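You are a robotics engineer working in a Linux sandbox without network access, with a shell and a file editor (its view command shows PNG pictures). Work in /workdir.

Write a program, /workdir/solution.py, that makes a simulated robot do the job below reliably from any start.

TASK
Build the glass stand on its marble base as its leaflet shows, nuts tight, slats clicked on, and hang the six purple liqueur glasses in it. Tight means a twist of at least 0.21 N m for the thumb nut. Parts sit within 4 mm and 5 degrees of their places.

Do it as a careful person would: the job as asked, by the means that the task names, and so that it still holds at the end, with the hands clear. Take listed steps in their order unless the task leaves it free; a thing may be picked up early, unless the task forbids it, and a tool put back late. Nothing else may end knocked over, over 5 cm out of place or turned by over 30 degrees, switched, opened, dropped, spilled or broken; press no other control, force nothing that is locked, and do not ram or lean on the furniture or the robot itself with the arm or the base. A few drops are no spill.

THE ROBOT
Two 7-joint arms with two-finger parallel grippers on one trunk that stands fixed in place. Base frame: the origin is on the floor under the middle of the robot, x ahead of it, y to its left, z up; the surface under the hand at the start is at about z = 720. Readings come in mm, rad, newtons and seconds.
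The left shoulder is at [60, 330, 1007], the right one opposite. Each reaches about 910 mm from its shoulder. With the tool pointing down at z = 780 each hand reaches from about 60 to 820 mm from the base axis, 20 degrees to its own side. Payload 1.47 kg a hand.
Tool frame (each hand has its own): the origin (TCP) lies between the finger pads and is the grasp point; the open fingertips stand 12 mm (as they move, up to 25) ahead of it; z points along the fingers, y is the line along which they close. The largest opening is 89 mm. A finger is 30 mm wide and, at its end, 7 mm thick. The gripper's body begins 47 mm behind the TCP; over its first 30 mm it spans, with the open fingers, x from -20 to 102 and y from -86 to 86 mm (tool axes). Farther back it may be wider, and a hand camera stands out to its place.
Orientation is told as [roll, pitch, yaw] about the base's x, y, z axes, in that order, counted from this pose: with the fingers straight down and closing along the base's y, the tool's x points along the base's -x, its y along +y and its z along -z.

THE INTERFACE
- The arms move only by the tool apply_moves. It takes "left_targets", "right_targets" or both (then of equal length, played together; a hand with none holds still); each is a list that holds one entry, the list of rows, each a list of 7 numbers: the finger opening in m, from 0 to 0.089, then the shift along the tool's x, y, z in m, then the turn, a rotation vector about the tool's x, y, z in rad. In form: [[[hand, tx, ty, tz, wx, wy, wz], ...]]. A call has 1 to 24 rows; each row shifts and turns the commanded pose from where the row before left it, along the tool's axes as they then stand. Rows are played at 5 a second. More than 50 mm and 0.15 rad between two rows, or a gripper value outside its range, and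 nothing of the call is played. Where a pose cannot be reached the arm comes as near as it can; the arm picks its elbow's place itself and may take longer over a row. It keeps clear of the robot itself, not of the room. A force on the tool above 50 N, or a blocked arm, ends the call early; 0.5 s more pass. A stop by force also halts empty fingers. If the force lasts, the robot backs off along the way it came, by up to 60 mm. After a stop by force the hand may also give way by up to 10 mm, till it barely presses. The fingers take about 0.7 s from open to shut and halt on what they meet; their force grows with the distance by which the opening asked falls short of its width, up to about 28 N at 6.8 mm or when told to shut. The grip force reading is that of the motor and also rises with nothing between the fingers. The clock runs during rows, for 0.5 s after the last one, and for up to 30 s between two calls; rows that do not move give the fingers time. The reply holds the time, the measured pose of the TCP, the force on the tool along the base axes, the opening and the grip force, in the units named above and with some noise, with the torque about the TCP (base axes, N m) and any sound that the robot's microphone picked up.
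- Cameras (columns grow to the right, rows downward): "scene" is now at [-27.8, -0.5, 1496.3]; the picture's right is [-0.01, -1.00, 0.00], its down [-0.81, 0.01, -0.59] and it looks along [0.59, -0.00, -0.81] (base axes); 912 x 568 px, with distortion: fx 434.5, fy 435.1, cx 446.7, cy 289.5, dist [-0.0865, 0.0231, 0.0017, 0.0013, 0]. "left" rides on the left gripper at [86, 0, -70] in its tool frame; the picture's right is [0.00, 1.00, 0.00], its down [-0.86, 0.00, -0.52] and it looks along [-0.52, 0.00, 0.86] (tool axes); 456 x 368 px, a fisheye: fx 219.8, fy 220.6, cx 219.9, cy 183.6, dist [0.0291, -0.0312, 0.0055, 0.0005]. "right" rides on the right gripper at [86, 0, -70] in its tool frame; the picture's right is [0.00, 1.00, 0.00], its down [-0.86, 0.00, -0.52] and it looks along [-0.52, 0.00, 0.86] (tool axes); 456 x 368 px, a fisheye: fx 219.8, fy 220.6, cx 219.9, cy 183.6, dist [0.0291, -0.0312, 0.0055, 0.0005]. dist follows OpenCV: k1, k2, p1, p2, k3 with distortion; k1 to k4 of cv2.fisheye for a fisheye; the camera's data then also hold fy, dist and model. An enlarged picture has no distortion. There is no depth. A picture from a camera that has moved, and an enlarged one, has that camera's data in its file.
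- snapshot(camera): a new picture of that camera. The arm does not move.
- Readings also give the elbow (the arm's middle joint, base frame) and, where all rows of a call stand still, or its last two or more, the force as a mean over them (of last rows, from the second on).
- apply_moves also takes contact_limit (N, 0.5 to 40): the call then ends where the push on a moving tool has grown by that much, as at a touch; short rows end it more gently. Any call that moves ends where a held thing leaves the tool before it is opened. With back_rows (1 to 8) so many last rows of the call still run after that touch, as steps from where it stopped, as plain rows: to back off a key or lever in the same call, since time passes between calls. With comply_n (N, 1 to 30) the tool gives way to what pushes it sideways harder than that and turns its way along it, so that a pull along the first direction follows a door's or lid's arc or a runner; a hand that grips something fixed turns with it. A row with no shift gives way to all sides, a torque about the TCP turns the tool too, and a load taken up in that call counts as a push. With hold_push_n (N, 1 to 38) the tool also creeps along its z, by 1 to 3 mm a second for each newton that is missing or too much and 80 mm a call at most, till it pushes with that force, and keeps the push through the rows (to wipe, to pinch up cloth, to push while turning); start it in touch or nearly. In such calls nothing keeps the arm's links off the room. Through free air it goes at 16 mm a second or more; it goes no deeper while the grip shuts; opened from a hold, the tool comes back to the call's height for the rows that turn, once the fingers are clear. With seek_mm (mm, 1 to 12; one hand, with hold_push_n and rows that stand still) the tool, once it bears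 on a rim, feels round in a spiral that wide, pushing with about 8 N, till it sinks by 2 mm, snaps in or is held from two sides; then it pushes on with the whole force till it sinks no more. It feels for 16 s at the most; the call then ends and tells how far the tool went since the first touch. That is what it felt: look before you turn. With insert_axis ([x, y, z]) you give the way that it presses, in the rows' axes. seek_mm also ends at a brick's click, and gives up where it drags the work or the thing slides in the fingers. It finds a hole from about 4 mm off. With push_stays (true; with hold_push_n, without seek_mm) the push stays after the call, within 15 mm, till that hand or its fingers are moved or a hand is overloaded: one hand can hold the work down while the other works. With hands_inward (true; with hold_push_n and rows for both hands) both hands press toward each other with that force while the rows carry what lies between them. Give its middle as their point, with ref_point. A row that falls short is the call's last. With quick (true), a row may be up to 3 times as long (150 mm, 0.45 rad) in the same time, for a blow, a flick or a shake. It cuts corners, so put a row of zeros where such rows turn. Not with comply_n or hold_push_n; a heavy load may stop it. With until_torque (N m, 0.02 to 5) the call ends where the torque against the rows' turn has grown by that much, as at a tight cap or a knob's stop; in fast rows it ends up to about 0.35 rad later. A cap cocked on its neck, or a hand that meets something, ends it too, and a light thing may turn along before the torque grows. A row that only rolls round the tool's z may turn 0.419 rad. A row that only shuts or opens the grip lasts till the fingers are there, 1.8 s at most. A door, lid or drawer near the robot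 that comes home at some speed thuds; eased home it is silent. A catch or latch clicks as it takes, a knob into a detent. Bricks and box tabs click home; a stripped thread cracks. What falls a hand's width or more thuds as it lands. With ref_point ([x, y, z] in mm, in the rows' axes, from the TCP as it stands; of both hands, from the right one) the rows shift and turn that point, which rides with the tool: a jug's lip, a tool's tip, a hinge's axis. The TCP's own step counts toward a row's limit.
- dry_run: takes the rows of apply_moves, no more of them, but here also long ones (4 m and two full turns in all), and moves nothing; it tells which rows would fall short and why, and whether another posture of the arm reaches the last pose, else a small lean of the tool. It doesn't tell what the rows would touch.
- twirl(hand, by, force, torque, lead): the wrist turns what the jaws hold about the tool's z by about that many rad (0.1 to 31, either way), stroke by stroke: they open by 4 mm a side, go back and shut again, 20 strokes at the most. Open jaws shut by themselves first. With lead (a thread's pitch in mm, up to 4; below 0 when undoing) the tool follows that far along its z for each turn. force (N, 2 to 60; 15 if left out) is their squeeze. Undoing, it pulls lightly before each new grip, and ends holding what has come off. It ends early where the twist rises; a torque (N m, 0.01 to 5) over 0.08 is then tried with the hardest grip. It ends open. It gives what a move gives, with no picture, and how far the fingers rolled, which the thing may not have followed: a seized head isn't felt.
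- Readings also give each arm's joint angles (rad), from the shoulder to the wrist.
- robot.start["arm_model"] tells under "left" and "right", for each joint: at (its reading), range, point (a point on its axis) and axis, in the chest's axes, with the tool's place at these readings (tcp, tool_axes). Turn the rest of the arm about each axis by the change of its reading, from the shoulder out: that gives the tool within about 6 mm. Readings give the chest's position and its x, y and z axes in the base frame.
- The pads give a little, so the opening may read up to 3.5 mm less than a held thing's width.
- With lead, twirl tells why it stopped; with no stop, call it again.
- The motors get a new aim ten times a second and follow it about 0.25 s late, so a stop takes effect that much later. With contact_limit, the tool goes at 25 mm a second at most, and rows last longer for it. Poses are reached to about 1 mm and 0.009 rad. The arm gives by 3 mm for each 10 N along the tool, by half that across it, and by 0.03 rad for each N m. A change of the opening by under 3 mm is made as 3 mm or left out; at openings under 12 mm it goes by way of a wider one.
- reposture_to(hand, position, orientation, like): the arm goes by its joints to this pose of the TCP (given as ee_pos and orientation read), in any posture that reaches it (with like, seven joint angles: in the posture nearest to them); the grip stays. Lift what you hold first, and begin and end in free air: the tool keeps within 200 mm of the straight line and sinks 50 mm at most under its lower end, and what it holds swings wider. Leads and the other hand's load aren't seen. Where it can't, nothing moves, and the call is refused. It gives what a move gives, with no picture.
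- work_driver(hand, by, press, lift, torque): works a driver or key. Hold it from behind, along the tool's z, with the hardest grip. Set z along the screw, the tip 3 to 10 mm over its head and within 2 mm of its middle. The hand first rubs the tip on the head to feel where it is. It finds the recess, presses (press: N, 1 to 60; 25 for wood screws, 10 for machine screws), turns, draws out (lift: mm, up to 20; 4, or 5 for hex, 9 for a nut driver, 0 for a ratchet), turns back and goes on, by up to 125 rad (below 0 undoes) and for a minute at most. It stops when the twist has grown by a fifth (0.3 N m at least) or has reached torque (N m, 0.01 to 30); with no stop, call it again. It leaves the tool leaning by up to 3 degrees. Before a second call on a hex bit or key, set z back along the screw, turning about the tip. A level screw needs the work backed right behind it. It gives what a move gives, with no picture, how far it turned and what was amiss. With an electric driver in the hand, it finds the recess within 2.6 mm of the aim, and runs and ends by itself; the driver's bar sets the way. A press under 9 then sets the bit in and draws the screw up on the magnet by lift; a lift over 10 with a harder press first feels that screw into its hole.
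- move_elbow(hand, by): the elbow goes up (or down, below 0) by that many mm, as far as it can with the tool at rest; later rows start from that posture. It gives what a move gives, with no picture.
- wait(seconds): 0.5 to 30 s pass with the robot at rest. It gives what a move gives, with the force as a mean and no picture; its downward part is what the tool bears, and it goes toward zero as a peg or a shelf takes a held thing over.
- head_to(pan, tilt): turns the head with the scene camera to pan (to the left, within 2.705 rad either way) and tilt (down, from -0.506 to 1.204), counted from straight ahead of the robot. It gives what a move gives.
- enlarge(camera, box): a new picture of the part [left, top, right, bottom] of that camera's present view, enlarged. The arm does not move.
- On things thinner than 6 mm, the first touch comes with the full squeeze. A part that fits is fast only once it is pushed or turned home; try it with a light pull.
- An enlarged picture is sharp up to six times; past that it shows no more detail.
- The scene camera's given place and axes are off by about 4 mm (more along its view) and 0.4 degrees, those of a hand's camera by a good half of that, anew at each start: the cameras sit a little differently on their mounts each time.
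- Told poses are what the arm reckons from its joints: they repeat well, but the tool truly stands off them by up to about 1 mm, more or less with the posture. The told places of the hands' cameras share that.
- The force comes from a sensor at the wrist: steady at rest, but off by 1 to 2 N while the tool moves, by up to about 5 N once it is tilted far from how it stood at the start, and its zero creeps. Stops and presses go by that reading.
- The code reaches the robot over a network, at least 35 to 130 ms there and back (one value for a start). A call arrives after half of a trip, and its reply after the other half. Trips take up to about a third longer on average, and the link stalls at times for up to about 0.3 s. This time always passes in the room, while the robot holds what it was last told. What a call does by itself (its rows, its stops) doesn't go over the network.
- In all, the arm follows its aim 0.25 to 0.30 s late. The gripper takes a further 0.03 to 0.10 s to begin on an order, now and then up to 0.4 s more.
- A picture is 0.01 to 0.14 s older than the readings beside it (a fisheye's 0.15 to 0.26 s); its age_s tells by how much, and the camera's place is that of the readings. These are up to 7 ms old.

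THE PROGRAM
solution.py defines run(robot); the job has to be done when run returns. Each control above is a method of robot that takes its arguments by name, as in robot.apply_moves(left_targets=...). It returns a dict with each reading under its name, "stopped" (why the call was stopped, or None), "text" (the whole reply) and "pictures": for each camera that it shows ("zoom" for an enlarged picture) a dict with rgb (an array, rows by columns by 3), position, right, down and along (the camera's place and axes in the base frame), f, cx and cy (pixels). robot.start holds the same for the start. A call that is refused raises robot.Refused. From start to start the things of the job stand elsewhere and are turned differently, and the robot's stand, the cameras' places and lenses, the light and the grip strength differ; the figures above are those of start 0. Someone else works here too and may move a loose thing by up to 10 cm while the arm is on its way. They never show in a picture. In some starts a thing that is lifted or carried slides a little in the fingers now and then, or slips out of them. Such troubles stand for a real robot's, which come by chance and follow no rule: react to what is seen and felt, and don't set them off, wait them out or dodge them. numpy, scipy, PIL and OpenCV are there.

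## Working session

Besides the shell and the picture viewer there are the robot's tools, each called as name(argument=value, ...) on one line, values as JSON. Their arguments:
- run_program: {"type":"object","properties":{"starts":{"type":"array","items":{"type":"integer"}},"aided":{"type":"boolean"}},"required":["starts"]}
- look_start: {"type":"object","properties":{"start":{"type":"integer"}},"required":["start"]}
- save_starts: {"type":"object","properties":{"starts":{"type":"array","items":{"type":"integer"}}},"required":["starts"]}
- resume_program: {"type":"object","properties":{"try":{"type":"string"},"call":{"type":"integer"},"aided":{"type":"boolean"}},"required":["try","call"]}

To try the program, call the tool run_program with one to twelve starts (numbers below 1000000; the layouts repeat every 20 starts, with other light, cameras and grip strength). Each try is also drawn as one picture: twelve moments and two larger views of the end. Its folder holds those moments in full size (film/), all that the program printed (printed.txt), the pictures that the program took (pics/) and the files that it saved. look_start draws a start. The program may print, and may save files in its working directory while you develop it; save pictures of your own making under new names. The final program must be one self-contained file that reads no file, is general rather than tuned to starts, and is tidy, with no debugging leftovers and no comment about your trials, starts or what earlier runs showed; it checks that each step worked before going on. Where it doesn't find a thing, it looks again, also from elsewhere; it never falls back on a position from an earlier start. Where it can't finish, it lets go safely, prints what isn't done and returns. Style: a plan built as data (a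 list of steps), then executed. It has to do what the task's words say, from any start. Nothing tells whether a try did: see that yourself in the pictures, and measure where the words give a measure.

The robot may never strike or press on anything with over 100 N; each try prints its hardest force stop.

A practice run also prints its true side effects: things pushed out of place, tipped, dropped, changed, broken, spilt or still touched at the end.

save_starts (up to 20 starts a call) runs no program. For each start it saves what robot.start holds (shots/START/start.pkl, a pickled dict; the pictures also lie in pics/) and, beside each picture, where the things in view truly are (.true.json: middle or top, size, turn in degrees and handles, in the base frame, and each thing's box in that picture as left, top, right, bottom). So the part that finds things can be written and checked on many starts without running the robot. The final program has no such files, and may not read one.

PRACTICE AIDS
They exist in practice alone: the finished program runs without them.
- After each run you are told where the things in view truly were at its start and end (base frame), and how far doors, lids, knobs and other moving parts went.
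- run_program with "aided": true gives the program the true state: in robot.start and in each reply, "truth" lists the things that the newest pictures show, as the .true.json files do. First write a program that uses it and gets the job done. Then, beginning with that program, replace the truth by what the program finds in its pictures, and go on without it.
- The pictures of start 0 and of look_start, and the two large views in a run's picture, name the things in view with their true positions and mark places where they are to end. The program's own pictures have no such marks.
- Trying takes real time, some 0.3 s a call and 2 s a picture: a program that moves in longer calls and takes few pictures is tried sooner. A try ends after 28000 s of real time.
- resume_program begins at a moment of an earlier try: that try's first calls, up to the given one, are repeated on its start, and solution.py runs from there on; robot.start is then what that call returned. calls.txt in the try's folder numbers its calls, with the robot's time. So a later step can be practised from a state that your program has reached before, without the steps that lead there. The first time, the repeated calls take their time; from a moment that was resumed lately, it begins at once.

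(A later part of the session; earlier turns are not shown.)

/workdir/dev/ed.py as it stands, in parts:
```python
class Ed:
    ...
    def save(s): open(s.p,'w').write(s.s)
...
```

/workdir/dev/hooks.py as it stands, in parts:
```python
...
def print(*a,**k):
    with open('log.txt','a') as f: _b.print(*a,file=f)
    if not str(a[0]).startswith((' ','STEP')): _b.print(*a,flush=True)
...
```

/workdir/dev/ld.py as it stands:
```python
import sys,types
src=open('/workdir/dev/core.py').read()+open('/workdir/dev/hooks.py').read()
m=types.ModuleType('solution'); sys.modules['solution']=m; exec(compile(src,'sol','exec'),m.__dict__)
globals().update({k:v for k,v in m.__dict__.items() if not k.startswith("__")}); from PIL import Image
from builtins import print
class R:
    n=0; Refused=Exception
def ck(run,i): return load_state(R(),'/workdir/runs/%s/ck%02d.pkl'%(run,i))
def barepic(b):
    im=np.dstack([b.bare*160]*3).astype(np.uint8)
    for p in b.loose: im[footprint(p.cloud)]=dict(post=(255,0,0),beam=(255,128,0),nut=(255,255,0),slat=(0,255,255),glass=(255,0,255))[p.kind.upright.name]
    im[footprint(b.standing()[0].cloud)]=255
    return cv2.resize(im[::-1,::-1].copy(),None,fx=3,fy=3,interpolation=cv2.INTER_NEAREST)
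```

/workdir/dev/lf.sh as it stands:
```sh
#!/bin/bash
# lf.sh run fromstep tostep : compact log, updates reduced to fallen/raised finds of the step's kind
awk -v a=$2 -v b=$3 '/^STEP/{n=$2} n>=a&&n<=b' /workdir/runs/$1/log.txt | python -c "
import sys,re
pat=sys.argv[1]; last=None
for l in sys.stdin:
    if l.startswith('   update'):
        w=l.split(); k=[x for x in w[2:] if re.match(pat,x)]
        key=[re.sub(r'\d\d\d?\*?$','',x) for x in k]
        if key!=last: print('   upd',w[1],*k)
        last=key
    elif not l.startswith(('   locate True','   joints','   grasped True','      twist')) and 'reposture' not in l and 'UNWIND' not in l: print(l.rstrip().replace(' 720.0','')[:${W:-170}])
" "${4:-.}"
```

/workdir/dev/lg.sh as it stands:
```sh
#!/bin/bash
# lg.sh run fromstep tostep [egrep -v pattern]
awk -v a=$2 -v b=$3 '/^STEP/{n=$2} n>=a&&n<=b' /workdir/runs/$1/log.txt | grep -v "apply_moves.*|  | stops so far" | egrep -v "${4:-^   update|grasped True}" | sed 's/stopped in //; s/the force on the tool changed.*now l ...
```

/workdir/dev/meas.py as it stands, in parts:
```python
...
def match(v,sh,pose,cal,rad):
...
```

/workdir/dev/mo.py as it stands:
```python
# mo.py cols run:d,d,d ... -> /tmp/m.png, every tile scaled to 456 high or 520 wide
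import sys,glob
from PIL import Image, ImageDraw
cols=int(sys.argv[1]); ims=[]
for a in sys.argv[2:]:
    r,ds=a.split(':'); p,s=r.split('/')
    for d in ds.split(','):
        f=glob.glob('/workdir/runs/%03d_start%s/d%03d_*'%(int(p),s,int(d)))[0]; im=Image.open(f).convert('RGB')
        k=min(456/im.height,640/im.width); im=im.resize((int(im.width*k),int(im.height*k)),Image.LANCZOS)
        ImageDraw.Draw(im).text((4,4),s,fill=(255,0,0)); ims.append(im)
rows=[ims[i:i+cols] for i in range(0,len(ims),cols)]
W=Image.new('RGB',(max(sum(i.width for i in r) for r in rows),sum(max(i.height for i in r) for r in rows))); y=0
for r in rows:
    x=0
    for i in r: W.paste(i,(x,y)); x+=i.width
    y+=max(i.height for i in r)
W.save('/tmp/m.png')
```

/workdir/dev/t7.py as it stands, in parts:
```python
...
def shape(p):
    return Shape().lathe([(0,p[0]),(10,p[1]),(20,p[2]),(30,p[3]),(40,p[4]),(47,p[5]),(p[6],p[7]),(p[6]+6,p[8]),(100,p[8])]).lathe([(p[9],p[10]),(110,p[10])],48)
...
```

run_program(starts=[161,162,163,164,165,166,167,168,169,171,173,174])

```text
start 161: the program ran to its end; ended at 4511 s after 818 calls; force stops 0; side effects: none; picture: runs/033_start161/film.png
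truly, at the start (base frame, mm): 
truly, at the end (base frame, mm): 
TOPPLED lying slat
TOPPLED lying beam
Trying to lay the beam on the studs: no beam could be picked up.
Trying to lay the beam on the studs: no loose beam is to be seen.
Trying to lay the beam on the studs: something is in the way.
Trying to lay the beam on the studs: something is in the way.
Trying to lay the beam on the studs: something is in the way.
FAILED could not lay the beam on the studs

start 162: the program ran to its end; ended at 1816 s after 639 calls; force stops 0; side effects: stems nut1 is still touched; picture: runs/033_start162/film.png
truly, at the start (base frame, mm): 
truly, at the end (base frame, mm): 
Trying to check the hand cameras: the left camera does not make out its fingers.
Trying to check the hand cameras: the left camera does not make out its fingers.
TOPPLED lying slat
TOPPLED lying beam
DROP post hover at [537.  70. 785.] stand [118.   0.  65.]
Trying to stand the far post in its socket: the post slipped out of the fingers.
DROP beam hover at [472.  96. 897.] stand [ 55.  28. 177.]
Trying to lay the beam on the studs: the beam slipped out of the fingers.
Trying to lay the beam on the studs: the lying beam slipped out of the fingers.
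DROP nut hover at [537.  71. 902.] stand [118.  -0. 182.]
Trying to set the far nut on its stud: the nut slipped out of the fingers.
Trying to set the far nut on its stud: the stand is not where it was.
Trying to set the far nut on its stud: its place is not to be made out.
Trying to set the far nut on its stud: its place is not to be made out.
Trying to set the far nut on its stud: its place is not to be made out.
FAILED could not set the far nut on its stud

start 163: the program ran to its end; ended at 1785 s after 826 calls; force stops 0; side effects: stems slat2 is still touched; picture: runs/033_start163/film.png
truly, at the start (base frame, mm): 
truly, at the end (base frame, mm): 
TOPPLED lying slat
TOPPLED lying beam
DROP post hover at [347. -36. 785.] stand [-118.    1.   65.]
Trying to stand the near post in its socket: the post slipped out of the fingers.
DROP nut hover at [584. -37. 902.] stand [118.   0. 182.]
Trying to set the far nut on its stud: the nut slipped out of the fingers.
Trying to click on slat 4: the slat found nothing to stand on.
Trying to click on slat 4: the slat found nothing to stand on.
Trying to click on slat 4: the slat found nothing to stand on.
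Trying to click on slat 4: the slat found nothing to stand on.
Trying to click on slat 4: the slat found nothing to stand on.
FAILED could not click on slat 4

start 164: the program ran to its end; ended at 1645 s after 761 calls; force stops 0; side effects: none; picture: runs/033_start164/film.png
truly, at the start (base frame, mm): 
truly, at the end (base frame, mm): 
TOPPLED lying slat
TOPPLED lying beam
DROP post hover at [581. 141. 785.] stand [119.   0.  65.]
Trying to stand the far post in its socket: the post slipped out of the fingers.
DROP nut hover at [345. 144. 902.] stand [-117.   -1.  182.]
Trying to set the near nut on its stud: the nut slipped out of the fingers.
END call 761 t 1645 real 3719

start 165: the program crashed; ended at 107 s after 53 calls; force stops 0; side effects: none; picture: runs/033_start165/film.png
truly, at the start (base frame, mm): 
truly, at the end (base frame, mm): 
TOPPLED lying slat
Traceback (most recent call last):
  File "solution.py", line 1915, in run
    try: _run2(robot)
         ~~~~~^^^^^^^
  File "solution.py", line 1881, in run
    for step in PLAN[:UNTIL]: job.perform(step)
                              ~~~~~~~~~~~^^^^^^
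  File "solution.py", line 1839, in g
    try: r=f(self,*a,**k)
           ~^^^^^^^^^^^^^
  File "solution.py", line 1169, in perform
    return step.action(self, step)
           ~~~~~~~~~~~^^^^^^^^^^^^
  File "solution.py", line 1938, in _b2
    try: _topple(job,lying)
         ~~~~~~~^^^^^^^^^^^
  File "solution.py", line 1921, in _topple
    part=max([p for p in job.bench.loose if p.kind is kind],key=lambda p:abs(p.pose[1,3]-job.bench.stand[1,3]))
ValueError: max() iterable argument is empty

start 166: the program ran to its end; ended at 1085 s after 395 calls; force stops 1, the hardest at 157 N; side effects: stems nut0 is still touched; picture: runs/033_start166/film.png
truly, at the start (base frame, mm): 
truly, at the end (base frame, mm): marble base middle [545.0, 118.0, 740.0], turned -123.0 degrees; square post middle [260.0, 331.0, 792.0], turned -50.0 degrees; square post middle [443.0, 182.0, 812.0], turned 147.0 degrees; cross beam middle [344.0, 252.0, 859.0], turned -126.0 degrees; purple liqueur glass middle [402.0, 207.0, 775.0], turned 149.0 degrees; purple liqueur glass middle [654.0, 233.0, 737.0], turned 75.0 degrees; purple liqueur glass middle [663.0, 339.0, 737.0], turned -52.0 degrees; purple liqueur glass middle [389.0, 248.0, 775.0], turned 55.0 degrees; purple liqueur glass middle [433.0, 269.0, 775.0], turned 12.0 degrees; purple liqueur glass middle [640.0, 405.0, 737.0], turned 175.0 degrees; thumb nut middle [644.0, 54.0, 911.0], turned -47.0 degrees; thumb nut middle [246.0, 320.0, 863.0], turned 49.0 degrees; hanger slat middle [310.0, -230.0, 739.0], turned 90.0 degrees; hanger slat middle [445.0, -222.0, 730.0], turned -80.0 degrees; hanger slat middle [528.0, -235.0, 730.0], turned -98.0 degrees; hanger slat middle [625.0, -255.0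, 730.0], turned 105.0 degrees
TOPPLED lying slat
TOPPLED lying beam
DROP nut hover at [604.  33. 903.] stand [118.  -1. 183.]
Trying to set the far nut on its stud: the nut slipped out of the fingers.
Trying to set the far nut on its stud: the stand is not where it was.
Trying to set the far nut on its stud: the nut slipped out of the fingers.
Trying to set the far nut on its stud: the stand is not where it was.
Trying to set the far nut on its stud: the stand is not where it was.
FAILED could not set the far nut on its stud

start 167: the program ran to its end; ended at 1534 s after 737 calls; force stops 0; side effects: none; picture: runs/033_start167/film.png
truly, at the start (base frame, mm): 
truly, at the end (base frame, mm): 
topple failed the lying slat slipped out of the fingers
TOPPLED lying beam
DROP nut hover at [363. -59. 902.] stand [-118.    0.  182.]
Trying to set the near nut on its stud: the nut slipped out of the fingers.
DROP slat hover at [506. -61. 896.] stand [ 26.   0. 176.]
Trying to click on slat 2: the slat slipped out of the fingers.
DROP slat hover at [453. -61. 896.] stand [-26.  -0. 176.]
Trying to click on slat 3: the slat slipped out of the fingers.
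END call 737 t 1534 real 3596

start 168: the program ran to its end; ended at 2815 s after 933 calls; force stops 0; side effects: none; picture: runs/033_start168/film.png
truly, at the start (base frame, mm): 
truly, at the end (base frame, mm): 
TOPPLED lying slat
TOPPLED lying beam
DROP post hover at [567.  73. 785.] stand [118.   0.  65.]
Trying to stand the far post in its socket: the post slipped out of the fingers.
DROP beam hover at [494.  92. 897.] stand [ 45.  23. 177.]
Trying to lay the beam on the studs: the beam slipped out of the fingers.
DROP nut hover at [567.  71. 903.] stand [118.  -0. 183.]
Trying to set the far nut on its stud: the nut slipped out of the fingers.
Trying to set the near nut on its stud: no loose nut is to be seen.
Trying to set the near nut on its stud: something is in the way.
Trying to set the near nut on its stud: no loose nut is to be seen.
Trying to set the near nut on its stud: no loose nut is to be seen.
Trying to set the near nut on its stud: no loose nut is to be seen.
FAILED could not set the near nut on its stud

start 169: the program ran to its end; ended at 2520 s after 1021 calls; force stops 0; side effects: none; picture: runs/033_start169/film.png
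truly, at the start (base frame, mm): 
truly, at the end (base frame, mm): 
TOPPLED lying slat
topple failed there is no free place for the lying beam
DROP post hover at [594.  15. 786.] stand [119.  -0.  66.]
Trying to stand the far post in its socket: the post slipped out of the fingers.
DROP beam hover at [536.  43. 897.] stand [ 60.  30. 177.]
Trying to lay the beam on the studs: the beam slipped out of the fingers.
DROP nut hover at [359.  12. 902.] stand [-118.   -1.  182.]
Trying to set the near nut on its stud: the nut slipped out of the fingers.
DROP slat hover at [501.  14. 896.] stand [ 26.   0. 176.]
Trying to click on slat 2: the slat slipped out of the fingers.
END call 1021 t 2520 real 5886

start 171: the program ran to its end; ended at 892 s after 374 calls; force stops 0; side effects: rack post4 tipped; rack post4 on the floor; rack post4 was pushed out of place; picture: runs/033_start171/film.png
truly, at the start (base frame, mm): 
truly, at the end (base frame, mm): 
TOPPLED lying slat
TOPPLED lying beam
DROP post hover at [564. 121. 785.] stand [118.   1.  65.]
Trying to stand the far post in its socket: the post slipped out of the fingers.
DROP nut hover at [566. 120. 902.] stand [119.   0. 182.]
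Trying to set the far nut on its stud: the nut slipped out of the fingers.
Trying to set the far nut on its stud: the stand is not where it was.
Trying to set the far nut on its stud: the nut slipped out of the fingers.
Trying to set the far nut on its stud: the marble base is not to be seen.
Trying to set the far nut on its stud: the marble base is not to be seen.
FAILED could not set the far nut on its stud

start 173: the program ran to its end; ended at 1256 s after 493 calls; force stops 0; side effects: stems nut1 is still touched; picture: runs/033_start173/film.png
truly, at the start (base frame, mm): 
truly, at the end (base frame, mm): 
TOPPLED lying slat
TOPPLED lying beam
DROP post hover at [393. 100. 784.] stand [-117.   -1.   64.]
Trying to stand the near post in its socket: the post slipped out of the fingers.
DROP nut hover at [629. 112. 902.] stand [118.  -0. 182.]
Trying to set the far nut on its stud: the nut slipped out of the fingers.
Trying to set the far nut on its stud: the stand is not where it was.
Trying to set the far nut on its stud: the nut slipped out of the fingers.
Trying to set the far nut on its stud: the stand is not where it was.
Trying to set the far nut on its stud: the stand is not where it was.
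FAILED could not set the far nut on its stud

start 174: the program ran to its end; ended at 2808 s after 1144 calls; force stops 0; side effects: rack neck top was pushed out of place; picture: runs/033_start174/film.png
truly, at the start (base frame, mm): 
truly, at the end (base frame, mm): 
TOPPLED lying slat
TOPPLED lying beam
The arm keeps its posture.
DROP beam hover at [529.   0. 898.] stand [ 29.  15. 178.]
Trying to lay the beam on the studs: the beam slipped out of the fingers.
DROP nut hover at [382. -11. 902.] stand [-118.   -0.  182.]
Trying to set the near nut on its stud: the nut slipped out of the fingers.
DROP slat hover at [578. -16. 897.] stand [ 78.  -0. 177.]
Trying to click on slat 1: the slat slipped out of the fingers.
DROP slat hover at [526. -15. 896.] stand [ 27.   0. 176.]
Trying to click on slat 2: the slat slipped out of the fingers.
Trying to click on slat 4: no loose slat is to be seen.
Trying to click on slat 4: the lying slat does not sit in the fingers as it should.
Trying to click on slat 4: no loose slat is to be seen.
Trying to click on slat 4: no loose slat is to be seen.
Trying to click on slat 4: no loose slat is to be seen.
FAILED could not click on slat 4
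```

```bash
cd /workdir; W=190 dev/lf.sh 033_start166 6 6 '(l|u)?n' | head -60
```

```text
STEP 6 set the far nut on its stud  call 272 t 790 real 2551
   upd d63 n(296,69)83* n(293,144)71*
   grasp left nut (295.5 69.0|0.170) tool (295.5 69.0 750.6|0 0 0.170) room 7.4 play 9 wrist 1.01
   close (295.5 69.0|0.170) -> (294.9 68.9|0.319) q0.23 d64
   upd d65 n(331,143)78* n(291,145)76*
   grasped False w 36.8
   upd d66 n(291,146)88* n(332,143)80*
   grasp left nut (291.1 145.9|0.029) tool (291.1 145.9 750.6|0 0 .029) room 15.0 play 9 wrist 0.70
   close (291.1 145.9|0.029) -> (291.6 145.9|0.159) q0.99 d67
   hold  (-0.1 0.5 30.9|-.002 -.004 -.002) -> (0.2 0.3 31.1|-.003 -.005 -.001) q1.00 d68
   hold  (0.2 0.3 31.1|-.003 -.005 -.001) -> (0.2 0.1 31.1|-.003 -.005 -.001) q1.00 d69
DROP nut hover at [604.  33. 903.] stand [118.  -1. 183.]
   aim the nut slipped out of the fingers (485.8 33.6|-.005) -> (485.8 33.6|-.005) q0.86 d[71]
Trying to set the far nut on its stud: the nut slipped out of the fingers.
   upd d74 ln(777,-88)67* n(331,144)95*
   upd d75 ln(776,-88)69* n(332,144)95*
   upd d76 ln(777,-88)69* n(331,144)96*
   LODGED True (0.9 0.4 6.0|0.003 -.002 .027) q0.70 d[77, 78]
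   grasp left nut (604.7 33.2 876.0|0.003 -.002 .019) tool (604.6 33.1 906.6|0.003 -.002 .019) room 12.4 play 9 wrist 0.52
   close (604.7 33.2 876.0|0.003 -.002 .019) -> (605.0 33.4 876.0|0.003 -.002 .023) q0.99 d79
   hold  (-0.2 .0 30.9|0.005 0 -.002) -> (-0.2 0.1 30.0|0.005 -.002 -.002) q0.97 d80
   hold  (-0.2 0.1 30.0|0.005 -.002 -.002) -> (0.3 0.2 29.9|0.005 -.003 -.002) q0.99 d81
   locate False (485.7 33.7|-.008) -> (485.7 33.7|-.008) q0.41 d[82]
Trying to set the far nut on its stud: the stand is not where it was.
      #342   [399.2, 359.5, 1006.5] F [-0.5, -0.4, -0.6] w 18.4 | row 11 (left hand): the force on the tool passed its limit at 157 N (the readings are from | heard: thud, thud
Trying to set the far nut on its stud: the nut slipped out of the fingers.
   locate False (485.7 33.7|-.008) -> (485.7 33.7|-.008) q0.47 d[83]
   upd d85 ln(788,-77)68* n(331,144)93*
   upd d86 ln(788,-78)67* n(332,144)94*
   upd d87 ln(788,-77)65* n(332,144)94*
   LODGED False (1.2 1.9 19.7|0.099 -0.147 .044) q0.26 d[88, 89]
   upd d90 ln^(621,64)70* ln(788,-77)65 n(332,143)85*
   upd d91 ln^(621,64)70 ln(788,-77)65 n(332,144)88*
   grasp left nut (332.2 143.9|-0.238) tool (332.2 143.9 750.6|0 0 0.810) room 15.4 play 9 wrist 1.41
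   close (332.2 143.9|-0.238) -> (332.5 143.3|-0.262) q0.99 d92
   hold  (-0.2 -.0 30.6|-.002 .004 .002) -> (0.2 0.5 31.1|-.003 .005 .002) q1.00 d93
   hold  (0.2 0.5 31.1|-.003 .005 .002) -> (-.0 0.3 30.9|-.003 .005 .002) q1.00 d94
   locate False (541.8 118.0|-0.562) -> (541.8 118.0|-0.562) q0.43 d[95]
Trying to set the far nut on its stud: the stand is not where it was.
   locate False (541.8 118.0|-0.562) -> (541.8 118.0|-0.562) q0.48 d[96]
   upd d98 ln(788,-77)67* ln^(621,64)70
   upd d99 ln(788,-78)69* ln^(621,64)70
   hold  (-.0 0.3 30.9|-.003 .005 .002) -> (0.0 .0 31.3|-.003 .006 .002) q1.00 d101
   locate False (543.8 117.7|-0.562) -> (543.8 117.7|-0.562) q0.42 d[102]
Trying to set the far nut on its stud: the stand is not where it was.
FAILED could not set the far nut on its stud
```

```bash
cd /workdir; grep -h -A1 "LODGED" runs/033_*/log.txt | grep LODGED | sed 's/   LODGED //' | awk '{printf "%s;  ", $0; if (NR%2==0) print ""}' | head -40
```

```text
False (0.9 0.4 12.2|-0.119 -.005 -.016) q0.44 d[40, 41];  False (1.1 0.6 9.9|-0.139 -.007 -.022) q0.44 d[106, 107];  
False (0.8 1.2 10.1|-0.126 0 -.021) q0.43 d[140, 141];  False (1.0 0.8 9.6|-0.126 0 -.018) q0.42 d[201, 202];  
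False (0.8 1.1 10.4|-0.119 0 -.018) q0.43 d[216, 217];  True (1.3 0.2 -1.2|0 -.002 -.003) q0.84 d[48, 49];  
False (2.9 -4.1 0.2|-.036 -0.169 .014) q0.40 d[57, 58];  False (0.7 -1.0 17.1|-0.110 -.007 -.009) q0.49 d[68, 69];  
False (0.4 -0.3 16.9|-0.133 -.009 -.006) q0.50 d[88, 89];  False (0.5 -0.9 16.9|-0.134 -.003 -.004) q0.50 d[100, 101];  
True (1.0 0.5 5.3|0.012 -.009 -.013) q0.73 d[137, 138];  False (-.0 -0.8 15.8|0.127 -.088 -.058) q0.27 d[159, 160];  
True (1.3 -1.6 -0.5|-.009 .004 -.009) q0.84 d[43, 44];  False (-0.5 -0.5 -0.6|-0.402 .011 .010) q0.49 d[52, 53];  
True (1.5 -0.4 5.6|-.006 -.005 .020) q0.92 d[81, 82];  False (-1.4 -.0 6.9|-0.391 -.056 -.032) q0.34 d[90, 91];  
False (0.5 -0.1 0.5|0.134 0 .016) q0.37 d[101, 102];  False (0.8 0.2 16.4|-.011 0.279 -.004) q0.40 d[112, 113];  
False (0.5 -0.3 19.2|0.014 .039 .014) q0.39 d[123, 124];  False (2.2 -1.0 10.1|0.032 -.006 .028) q0.38 d[134, 135];  
True (1.3 0.5 0.6|-.003 -.004 .027) q0.78 d[34, 35];  False (2.2 1.5 5.3|0.026 -.020 -0.135) q0.36 d[43, 44];  
False (1.5 -1.6 5.6|0.195 -0.227 .011) q0.45 d[54, 55];  True (0.8 0.4 6.5|-.001 -.016 -.028) q0.89 d[91, 92];  
False (0.1 1.0 16.5|0.464 -.028 -.004) q0.30 d[100, 101];  False (0.3 1.2 13.4|0.035 -0.169 .022) q0.39 d[111, 112];  
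False (-0.8 1.5 20.5|-.002 0.340 -.007) q0.34 d[122, 123];  False (2.7 1.1 15.6|-.030 0.335 -.024) q0.34 d[133, 134];  
False (1.3 .0 0.4|-.021 -0.379 -.019) q0.43 d[43, 44];  True (0.9 0.4 6.0|0.003 -.002 .027) q0.70 d[77, 78];  
False (1.2 1.9 19.7|0.099 -0.147 .044) q0.26 d[88, 89];  False (1.3 1.7 -0.2|0.026 -0.324 .035) q0.42 d[40, 41];  
True (1.3 -0.9 6.1|0 -.009 -.011) q0.89 d[77, 78];  False (-.0 -1.7 15.7|-0.249 0.298 .053) q0.33 d[86, 87];  
False (-1.2 1.5 19.4|-.016 -.073 -.007) q0.34 d[97, 98];  True (1.4 -0.3 8.6|0.067 -0.227 .015) q0.83 d[111, 112];  
False (0.8 0.8 15.9|-.002 0.282 -.001) q0.32 d[120, 121];  True (2.1 -1.7 0.6|-.002 -.003 .005) q0.86 d[134, 135];  
False (-1.5 0.1 15.8|0.033 -.057 .025) q0.31 d[143, 144];  True (1.9 -0.4 -1.7|-.004 .001 -.032) q0.78 d[34, 35];  
False (-1.5 2.0 21.4|0.162 .017 .014) q0.31 d[43, 44];  False (2.6 -0.3 12.8|0.179 -0.255 .027) q0.41 d[54, 55];  
False (0.6 0.9 3.1|0.016 -0.407 -.021) q0.42 d[74, 75];  False (2.1 0.7 4.9|-.004 -.001 .018) q0.50 d[131, 132];  
False (-1.9 -2.1 1.0|0.389 -.062 -.006) q0.26 d[143, 144];  False (3.5 1.5 13.4|-.054 0.308 .011) q0.21 d[162, 163];  
False (-2.6 -2.4 4.5|0.398 -.025 .050) q0.24 d[173, 174];  False (-2.6 -1.6 1.9|0.390 -.061 0) q0.25 d[190, 191];  
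False (3.3 1.7 13.4|-.032 0.328 -.007) q0.24 d[207, 208];  True (2.8 -0.3 -0.5|-.005 -.004 -.027) q0.67 d[33, 34];  
False (1.6 2.6 -0.8|0.035 -0.143 .020) q0.30 d[42, 43];  False (-0.6 -1.6 17.1|-0.104 .014 .006) q0.39 d[53, 54];  
False (1.3 -0.7 -2.9|0.008 -0.166 -.029) q0.40 d[84, 85];  True (2.5 0.3 4.2|0.014 -.006 .015) q0.61 d[131, 132];  
False (1.0 -1.1 7.7|0.079 -.081 -.019) q0.31 d[140, 141];  False (0.7 -0.3 15.2|-.021 0.281 -.011) q0.31 d[151, 152];  
True (0.9 0.6 -0.5|-.004 -.006 -.002) q0.83 d[165, 166];  False (4.3 .0 5.5|-.028 -0.382 -.014) q0.30 d[174, 175];  
False (3.0 1.6 13.9|-.047 -.058 -.041) q0.28 d[185, 186];  True (1.7 -0.1 -0.4|-.005 -.004 0) q0.77 d[35, 36];  
False (2.1 2.1 5.8|0.026 -.016 -0.145) q0.34 d[44, 45];  False (2.2 -1.9 9.0|0.211 -0.246 .017) q0.42 d[55, 56];  
True (1.0 0.4 5.9|0.009 -.007 -.015) q0.94 d[84, 85];  True (0.7 0.8 -1.3|0.002 .003 .006) q0.85 d[45, 46];  
False (1.6 -1.9 10.1|0.188 -0.305 .029) q0.41 d[54, 55];  True (1.6 0.4 5.1|0.006 .007 -.058) q0.69 d[91, 92];  
False (-4.0 -0.4 0.1|-.079 -0.315 -.018) q0.18 d[102, 103];  False (0.3 1.5 3.2|0.144 -.031 .019) q0.42 d[44, 45];  
True (0.1 -1.6 -3.3|-.017 0 -.003) q0.85 d[64, 65];  True (3.3 0.5 4.8|-.001 -.020 -.011) q0.76 d[106, 107];  
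False (3.3 -1.2 9.0|0.124 -.022 .013) q0.31 d[115, 116];  True (2.6 0.1 7.4|-.004 -0.226 -.001) q0.79 d[129, 130];  
False (-0.3 -0.4 0.5|0.083 -.082 .045) q0.31 d[138, 139];  True (1.9 0.3 -0.3|0.002 -.004 .020) q0.90 d[152, 153];  
False (1.0 -0.2 15.1|0.044 -0.349 .032) q0.29 d[161, 162];  False (2.2 -1.2 14.8|0.018 -.083 .014) q0.30 d[172, 173];  
False (1.7 -0.8 12.5|0.065 .073 .047) q0.30 d[195, 196];  False (1.7 -1.8 16.3|0.025 0.280 .028) q0.34 d[210, 211];  
False (1.2 -1.8 15.9|0.028 0.280 .026) q0.35 d[231, 232];  False (3.0 -1.9 14.8|0.023 -.074 .017) q0.35 d[248, 249];  
```

```bash
cd /workdir; W=190 dev/lf.sh 033_start163 13 13 'l?s' | grep -v LODGED | head -24; echo ======; W=190 dev/lf.sh 033_start161 5 5 'l?b' | grep -v LODGED | head -40
```

```text
STEP 13 click on slat 4  call 686 t 1389 real 3000
   upd d136 ls(448,-281)78* ls(446,330)65
   grasp right lying slat (448.1 -281.0|2.621) tool (426.1 -268.3 756.7|-0.324 -0.564 -0.521) room 24.1 play 9 wrist 0.69
   close (448.1 -281.0|2.621) -> (448.2 -280.5|2.619) q0.85 d138
   hold  (1.9 0.4 44.7|-.002 0.646 -3.139) -> (1.5 0.1 44.8|-.002 0.646 -3.138) q0.80 d139
   upd d140 ls(446,330)65
   hold  (-18.3 .0 36.0|0.004 -0.925 -3.138) -> (-18.0 -.0 36.1|0.003 -0.924 -3.139) q0.91 d141
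      #717  cont=5.0 [412.5, -269.9, 936.5] F [-0.9, -0.2, -1.4] w 24.0 |  | right hand out of reach, approached as far as the arm can: row 1 (row 1: the arm would meet the robot's body; sho
   put down the slat found nothing to stand on (412.4 -269.8 936.5|0.006 -0.927 -3.137)
Trying to click on slat 4: the slat found nothing to stand on.
   upd d144 ls(413,329)64* ls(446,330)65
   upd d146 ls(447,328)61* ls(413,329)64
      #734   [307.9, -196.3, 941.7] F [-0.6, 0.1, -1.5] w 24.0 |  | right hand out of reach, approached as far as the arm can: row 19 (row 19: joint 2, 4 at its end (1 is at the shoulder); s
      #737   [310.9, -200.1, 949.2] F [-1.3, 0.2, -1.5] w 24.0 |  | right hand out of reach, approached as far as the arm can: row 4 (row 4: joint 2, 4 at its end (1 is at the shoulder); sho
      #738   [310.6, -201.2, 948.3] F [-0.8, 0.1, -1.4] w 24.0 |  | right hand out of reach, approached as far as the arm can: row 1 (row 1: joint 2, 4 at its end (1 is at the shoulder); sho
   hold  (-18.0 -.0 36.1|0.003 -0.924 -3.139) -> (-18.3 .0 38.3|0.003 -0.907 -3.141) q0.91 d148
      #743  cont=5.0 [311.6, -203.8, 942.7] F [-0.9, 0.0, -1.6] w 24.0 |  | right hand out of reach, approached as far as the arm can: row 1 (row 1: joint 2, 4 at its end (1 is at the should
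      #744  cont=2.5 [312.8, -203.8, 935.6] F [-0.9, 0.1, -1.4] w 24.0 |  | right hand out of reach, approached as far as the arm can: row 5 (row 5: joint 2, 4 at its end (1 is at the should
      #745  cont=2.5 [313.4, -205.1, 929.1] F [-1.1, 0.2, -1.2] w 24.0 |  | right hand out of reach, approached as far as the arm can: row 5 (row 5: joint 2, 4 at its end (1 is at the should
   put down the slat found nothing to stand on (313.5 -204.9 928.0|0.794 -0.443 -2.083)
Trying to click on slat 4: the slat found nothing to stand on.
   upd d151 ls(439,328)61* ls(413,329)64
      #760   [305.0, -198.8, 944.6] F [-1.3, 0.1, -1.7] w 24.0 |  | right hand out of reach, approached as far as the arm can: row 19 (row 19: joint 2, 4 at its end (1 is at the shoulder); s
      #763   [308.7, -202.0, 948.8] F [-1.3, 0.1, -1.3] w 24.0 |  | right hand out of reach, approached as far as the arm can: row 4 (row 4: joint 2, 4 at its end (1 is at the shoulder); sho
======
STEP 5 lay the beam on the studs  call 168 t 356 real 845
   SEARCH beam
   upd d42
   upd d45 lb(478,-259)82*
   upd d46 lb(474,-262)65*
   grasp right lying beam (473.8 -262.2|0.498) tool (487.3 -225.3 750.2|-0.263 0.483 -2.644) room 10.2 play 9 wrist 2.88
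   close (473.8 -262.2|0.498) -> (471.8 -263.6|-2.549) q0.42 d48
   upd d49
   grasped False w 25.5
   SEARCH beam
   upd d53 lb(479,-259)82*
   upd d54 lb(474,-262)67*
   grasp right lying beam (474.0 -262.3|0.497) tool (487.6 -225.4 750.2|-0.262 0.483 -2.644) room 10.2 play 9 wrist 2.88
   close (474.0 -262.3|0.497) -> (472.0 -263.7|-2.643) q0.41 d56
   upd d57
   grasped False w 25.5
   SEARCH beam
   upd d64 b(263,593)56*
   upd d65 b(261,760)61* b(263,593)56
   grasp left beam (263.4 593.4|1.576) tool (263.4 593.4 748.8|0 0 1.576) room 18.6 play 9 wrist 0.66
   close (263.4 593.4|1.576) -> (262.0 629.8|1.564) q0.31 d67
   upd d68 b(260,712)61* b(261,760)62
   grasped False w 32.8
   grasp left beam (260.4 712.1|1.566) tool (260.4 712.1 748.8|0 0 1.566) room 4.0 play 9 wrist 0.48
   close (260.4 712.1|1.566) -> (261.4 712.0|1.454) q0.28 d71
   upd d72 b(261,760)62
   grasped False w 32.8
   grasp left beam (260.9 760.2|1.570) tool (260.9 760.2 748.8|0 0 1.570) room 35.6 play 9 wrist 0.44
   close (260.9 760.2|1.570) -> (260.3 758.5|1.663) q0.26 d75
   upd d76
   grasped False w 32.8
   SEARCH beam
   upd d83 b(263,595)62*
   upd d84 b(261,760)61* b(263,595)62
   grasp left beam (263.0 595.5|1.575) tool (263.0 595.5 748.8|0 0 1.575) room 16.7 play 9 wrist 0.66
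   close (263.0 595.5|1.575) -> (262.7 595.2|1.565) q0.23 d86
   upd d87 b(261,781)62*
   grasped False w 32.8
   grasp left beam (260.7 781.4|1.568) tool (260.7 781.4 748.8|0 0 1.568) room 35.6 play 9 wrist 0.42
   close (260.7 781.4|1.568) -> (262.4 780.5|1.620) q0.20 d90
```

```bash
cd /workdir; W=190 dev/lf.sh 033_start161 2 2 'l?b' | tail -9; python dev/mo.py 3 33/161:45,46,48,64,65 33/163:144
```

```text
   topple beam [(15, 'slat'), (15, 'slat'), (15, 'slat')]
   grasp right beam (422.1 -37.9|-.010) tool (395.9 -55.9 765.5|1.021 -.010 -1.580) room 15.0 play 9 wrist 2.26
   close (422.1 -37.9|-.010) -> (422.0 -36.8|-.009) q0.92 d14
   hold  (-29.1 26.6 38.8|-.006 -1.021 1.576) -> (-28.7 26.6 39.0|-.007 -1.020 1.573) q0.88 d15
   upd d16
   hold  (-8.8 26.6 40.8|-.001 0.551 3.137) -> (-9.0 26.4 40.6|-.001 0.551 3.138) q0.76 d18
      #72  cont=2.5 [491.8, -221.9, 760.0] F [-0.3, -0.1, 0.0] w 18.5 | row 3 (right hand): TOUCH |
   put down  (511.3 -210.6 798.7|-0.275 0.477 -2.621)
TOPPLED lying beam
```

View /tmp/m.png

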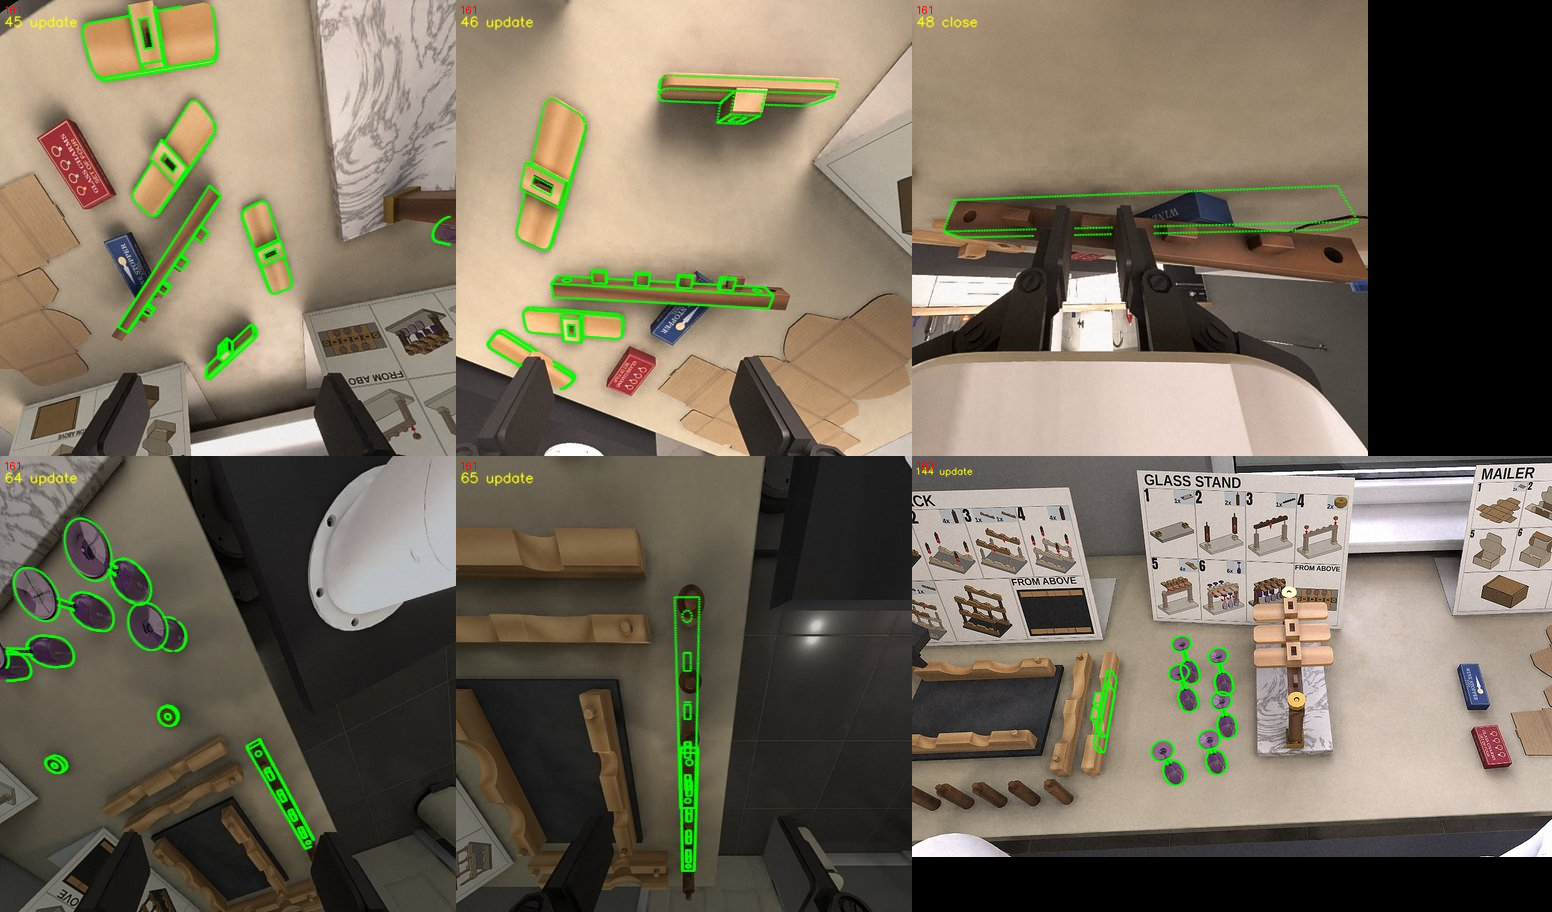

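```bash
cd /workdir/dev; python - <<'EOF'
from ld import *
import glob
a=barepic(ck('033_start161',2).bench); b=barepic(ck('033_start161',3).bench)
im=np.vstack([a[120:],b[120:]])
o=[np.asarray(Image.open(glob.glob('/workdir/runs/033_start161/d%03d_*'%d)[0])) for d in (8,16)]
o=[cv2.resize(x,None,fx=390/x.shape[0],fy=390/x.shape[0],interpolation=cv2.INTER_AREA) for x in o]
W=np.zeros((780,im.shape[1]+630,3),np.uint8); W[:,:im.shape[1]]=im
for i,x in enumerate(o): W[390*i:390*i+390,im.shape[1]:im.shape[1]+x.shape[1]]=x[:,:630]
Image.fromarray(W).save('/tmp/m.png')
EOF
cd ..; W=250 dev/lg.sh 033_start161 2 2 'joints|hold|close' | tail -8
```

```text
      #72  cont=2.5 [491.8, -221.9, 760.0] F [-0.3, -0.1, 0.0] w 18.5 | row 3 (right hand): TOUCH | 
   put down  (511.3 -210.6 798.7|-0.275 0.477 -2.621)
TOPPLED lying beam
   locate True (379.2 67.7|0.035) -> (378.9 67.5|0.035) q0.98 d[19]
   locate True (378.9 67.5|0.035) -> (378.9 67.3|0.037) q0.99 d[20]
   update d21 g(289,274)96* g(562,157)92* g(437,208)92* g(504,188)92* g(297,210)91* g(358,207)82* ls(650,-221)75 n(357,354)96* n(579,320)93* p(410,327)90* p(554,219)75* s(505,-101)90* s(260,-168)78* s(358,-194)77*
   update d22 g(562,157)93* g(297,210)91* g(437,208)89* g(504,188)87* g(358,207)84* g(289,274)96 ls(651,-221)88* n(579,320)95* n(357,354)96 p(548,216)68* p(410,327)90 s(505,-101)84* s(359,-194)78* s(260,-168)78*
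   update d23 g(289,275)96* g(562,157)93* g(297,210)92* g(504,188)89* g(437,208)87* g(358,207)86* ls(651,-221)88 n(357,354)96* n(579,320)95* p(410,327)90* p(548,216)68* s(505,-101)87* s(359,-194)78 s(260,-168)78
```

View /tmp/m.png

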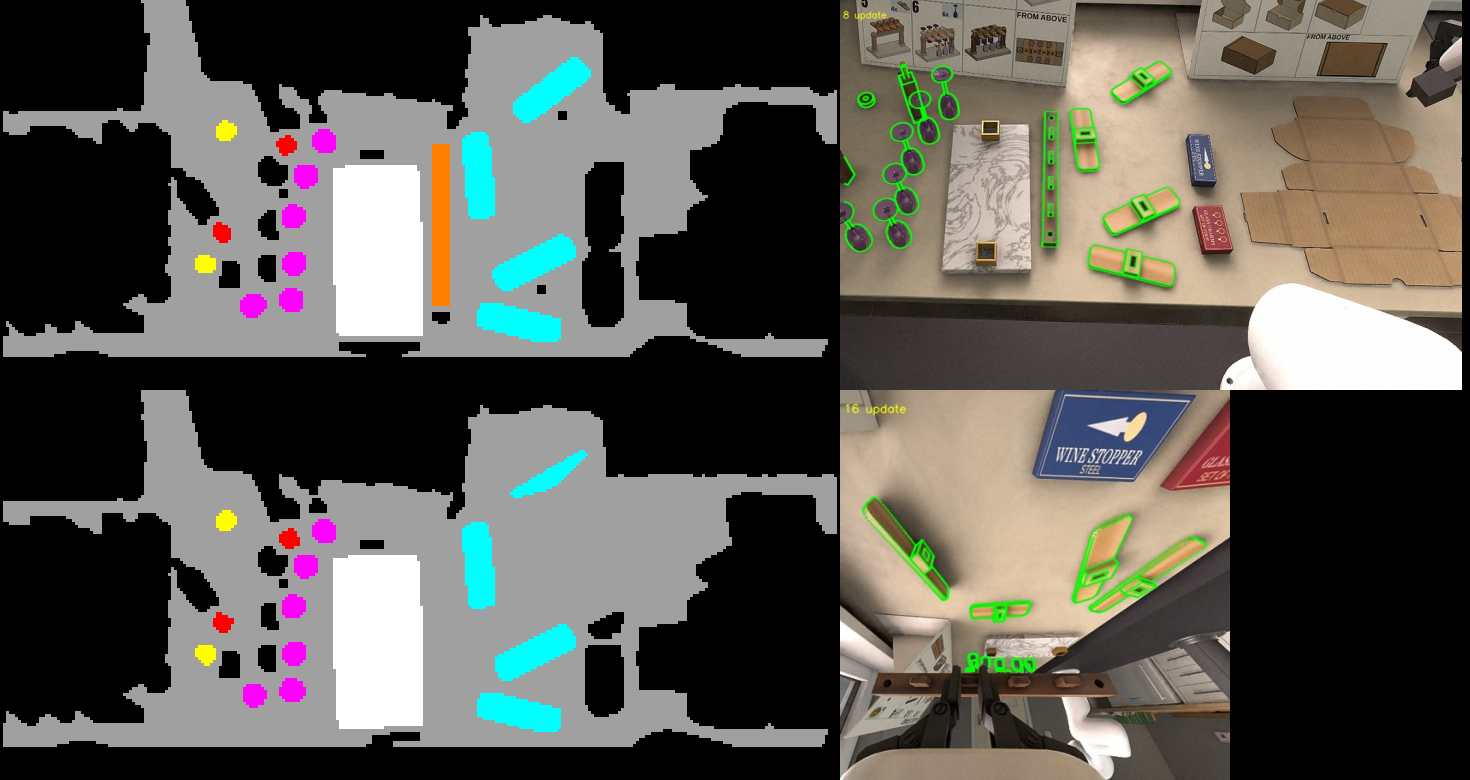

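```bash
cd /workdir; W=170 dev/lf.sh 033_start174 2 2 'ls' | head -9; W=170 dev/lf.sh 033_start174 13 13 'l?s' | grep -v LODGED | head -32; echo =====; W=170 dev/lf.sh 033_start168 5 8 '(l|u)?n' | egrep -v "hold |#.*(cont=4|unti|hold)" | head -48; python - <<'EOF'
import re,glob,numpy as np
d=[]
for f in glob.glob('/workdir/runs/0[23]*/log.txt'):
    for l in open(f):
        m=re.match(r'   grasp (\w+) .* tool \(([-\d.]+) ([-\d.]+)',l)
        if m: d.append(np.hypot(float(m[2])-60,float(m[3])-(330 if m[1]=='left' else -330)))
print(np.sort(d)[:12].round())
EOF
```

```text
STEP 2 bring the base within reach  call 20 t 19 real 83
   topple slat [(-40, None), (0, None), (-11, None)]
   SET ASIDE slat (690.6 -300.0|1.500)
   upd d10
   grasp right slat (691.6 -297.7|1.501) tool (691.6 -297.7 754.3|0 0 -1.641) room 47.9 play 9 wrist 1.69
   close (691.6 -297.7|1.501) -> (691.0 -299.0|1.499) q0.96 d11
   hold  (-0.2 0.3 33.9|-.002 -.002 -.003) -> (-0.3 -0.1 33.9|-.002 -.002 -.003) q0.91 d12
   hold  (-0.3 -0.1 33.9|-.002 -.002 -.003) -> (-0.2 0.1 34.0|-.003 0 -.002) q0.90 d14
      #51  cont=2.5 [630.9, -460.5, 753.8] F [-0.1, 0.0, 0.4] w 24.0 | row 8 (right hand): TOUCH |
STEP 13 click on slat 4  call 827 t 1685 real 3988
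   upd d174 ls(477,334)61
   SET ASIDE lying slat (477.1 334.3|1.573)
   grasp left lying slat (477.1 334.3|1.573) tool (477.1 334.3 768.8|0 0 -3.139) room 19.4 play 9 wrist 3.13
   close (477.1 334.3|1.573) -> (486.6 367.9|1.575) q0.31 d178
   upd d179
   grasped False w 29.5
   SEARCH slat
Trying to click on slat 4: no loose slat is to be seen.
   upd d192 ls(477,335)64*
   upd d194 ls(499,334)62* ls(477,335)64
   SET ASIDE lying slat (476.7 334.6|1.576)
   grasp left lying slat (476.7 334.6|1.576) tool (476.7 334.6 768.8|0 0 -3.137) room 4.3 play 9 wrist 3.14
   close (476.7 334.6|1.576) -> (483.9 331.7|1.566) q0.45 d201
   hold the lying slat does not sit in the fingers as it should (0.1 -0.5 49.0|0.009 0 1.572) -> (0.1 -0.5 49.0|0.009 0 1.572) q1.00 d202
   grasped the lying slat does not sit in the fingers as it should w 22.1
Trying to click on slat 4: the lying slat does not sit in the fingers as it should.
   upd d205
   hold the lying slat does not sit in the fingers as it should (0.1 -0.5 49.0|0.009 0 1.572) -> (0.1 -0.5 49.0|0.009 0 1.572) q1.00 d209
      #953  cont=2.5 [381.1, -201.4, 769.0] F [-0.2, 0.3, 0.1] w 22.1 | row 19 (left hand): TOUCH |
   put down  (380.5 -201.0 814.6|-.009 -.006 -2.611)
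   upd d212 ls(380,-200)100
   grasp right lying slat (380.0 -200.0|2.094) tool (367.3 -178.0 756.7|-0.563 -0.325 -1.047) room 15.3 play 9 wrist 1.51
   close (380.0 -200.0|2.094) -> (353.0 -215.5|-1.037) q0.74 d214
   upd d215
   grasped False w 32.9
   SEARCH slat
Trying to click on slat 4: no loose slat is to be seen.
   SEARCH slat
Trying to click on slat 4: no loose slat is to be seen.
   SEARCH slat
Trying to click on slat 4: no loose slat is to be seen.
=====
STEP 5 lay the beam on the studs  call 213 t 462 real 1318
   LODGED False (2.6 -0.3 12.8|0.179 -0.255 .027) q0.41 d[54, 55]
   upd d56 n(288,236)84 n(623,268)90
   grasp right lying beam (631.2 -111.2|-1.572) tool (657.2 -140.7 750.2|0.550 -.001 1.570) room 3.6 play 5 wrist 5.02
   close (631.2 -111.2|-1.572) -> (630.0 -111.5|-1.562) q0.92 d58
      #252  cont=2.5 [677.3, -168.7, 768.6] F [-0.3, -0.3, -0.2] w 18.1 | row 6 (right hand): TOUCH |
   put down  (643.3 -149.2 792.0|-0.520 -0.887 2.618)
   grasp right beam (681.2 -198.5|1.048) tool (681.2 -198.5 748.8|0 0 -2.094) room 26.4 play 9 wrist 2.30
   close (681.2 -198.5|1.048) -> (681.0 -200.2|1.048) q0.92 d64
DROP beam hover at [494.  92. 897.] stand [ 45.  23. 177.]
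   aim the beam slipped out of the fingers (449.1 68.5|0.015) -> (449.1 68.5|0.015) q1.00 d[68]
Trying to lay the beam on the studs: the beam slipped out of the fingers.
   upd d71 n(625,266)91* n(291,235)85*
   upd d73 n(624,265)91* n(291,235)84*
   LODGED False (0.6 0.9 3.1|0.016 -0.407 -.021) q0.42 d[74, 75]
   upd d76 n(624,269)90* n(291,235)84
   SET ASIDE glass (457.1 186.0|0)
   grasp left glass (456.7 185.2|0) tool (456.7 185.2 843.2|0 0 0.524) room 27.2 play 9 wrist 0.87
   close (456.7 185.2|0) -> (456.6 185.6|0) q0.72 d79
      #332  cont=2.5 [459.8, 319.0, 842.9] F [-0.3, -0.2, 0.1] w 35.1 | row 6 (left hand): TOUCH |
   put down  (459.8 319.3 888.1|0.007 0 0.791)
   SET ASIDE glass (506.1 256.4|0)
   upd d85 n(620,266)83* n(291,235)84
   grasp left glass (504.1 254.4|0) tool (504.1 254.4 843.2|0 0 0.524) room 16.8 play 9 wrist 0.69
   close (504.1 254.4|0) -> (504.5 254.8|0) q0.82 d86
      #367  cont=2.5 [530.4, 299.7, 843.1] F [-0.3, -0.1, 0.1] w 35.6 | row 8 (left hand): TOUCH |
   put down  (530.1 299.6 888.1|0.004 .004 0.780)
   upd d90 n(624,269)90* n(291,235)84
   SET ASIDE glass (529.0 188.6|0)
   upd d92 n(620,266)82* n(291,235)84
   grasp left glass (526.9 187.0|0) tool (526.9 187.0 843.2|0 0 0.524) room 38.3 play 9 wrist 0.82
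   close (526.9 187.0|0) -> (527.4 187.5|0) q0.79 d93
   upd d95 n(621,266)81* n(291,235)84
      #402  cont=2.5 [589.1, 329.1, 843.4] F [-0.7, 0.3, 0.3] w 35.1 | row 8 (left hand): TOUCH |
   put down  (589.1 329.1 888.3|0.015 -.001 0.794)
   upd d97 n(624,269)91* n(291,235)84
   SET ASIDE glass (528.2 299.0|0)
   upd d99 n(620,266)70* n(291,235)84
   grasp left glass (529.0 299.1|0) tool (529.0 299.1 843.2|0 0 0.785) room 16.9 play 9 wrist 0.85
   close (529.0 299.1|0) -> (529.6 300.0|0) q0.76 d100
      #433  cont=2.5 [520.5, 349.8, 842.9] F [0.2, 0.1, 0.0] w 35.1 | row 7 (left hand): TOUCH |
   put down  (520.0 349.7 888.0|0.011 -.001 0.783)
   upd d104 n(624,269)90* n(291,235)84
   grasp left lying beam (494.2 120.9 740.0|0 0 1.423) tool (472.8 153.9 770.2|-0.544 .081 -1.718) room 3.2 play 9 wrist 4.97
   close (494.2 120.9 740.0|0 0 1.423) -> (493.8 120.7 740.0|0 0 1.416) q0.87 d106
      #466  cont=2.5 [676.8, -168.0, 767.5] F [0.6, -0.2, -0.1] w 18.1 | row 7 (left hand): TOUCH |
   put down  (642.9 -148.1 790.9|-0.512 -0.889 2.621)
   grasp right beam (681.1 -198.9|1.049) tool (681.1 -198.9 748.8|0 0 -2.092) room 26.4 play 9 wrist 2.30
[182. 183. 208. 208. 209. 210. 210. 210. 231. 231. 233. 233.]
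```

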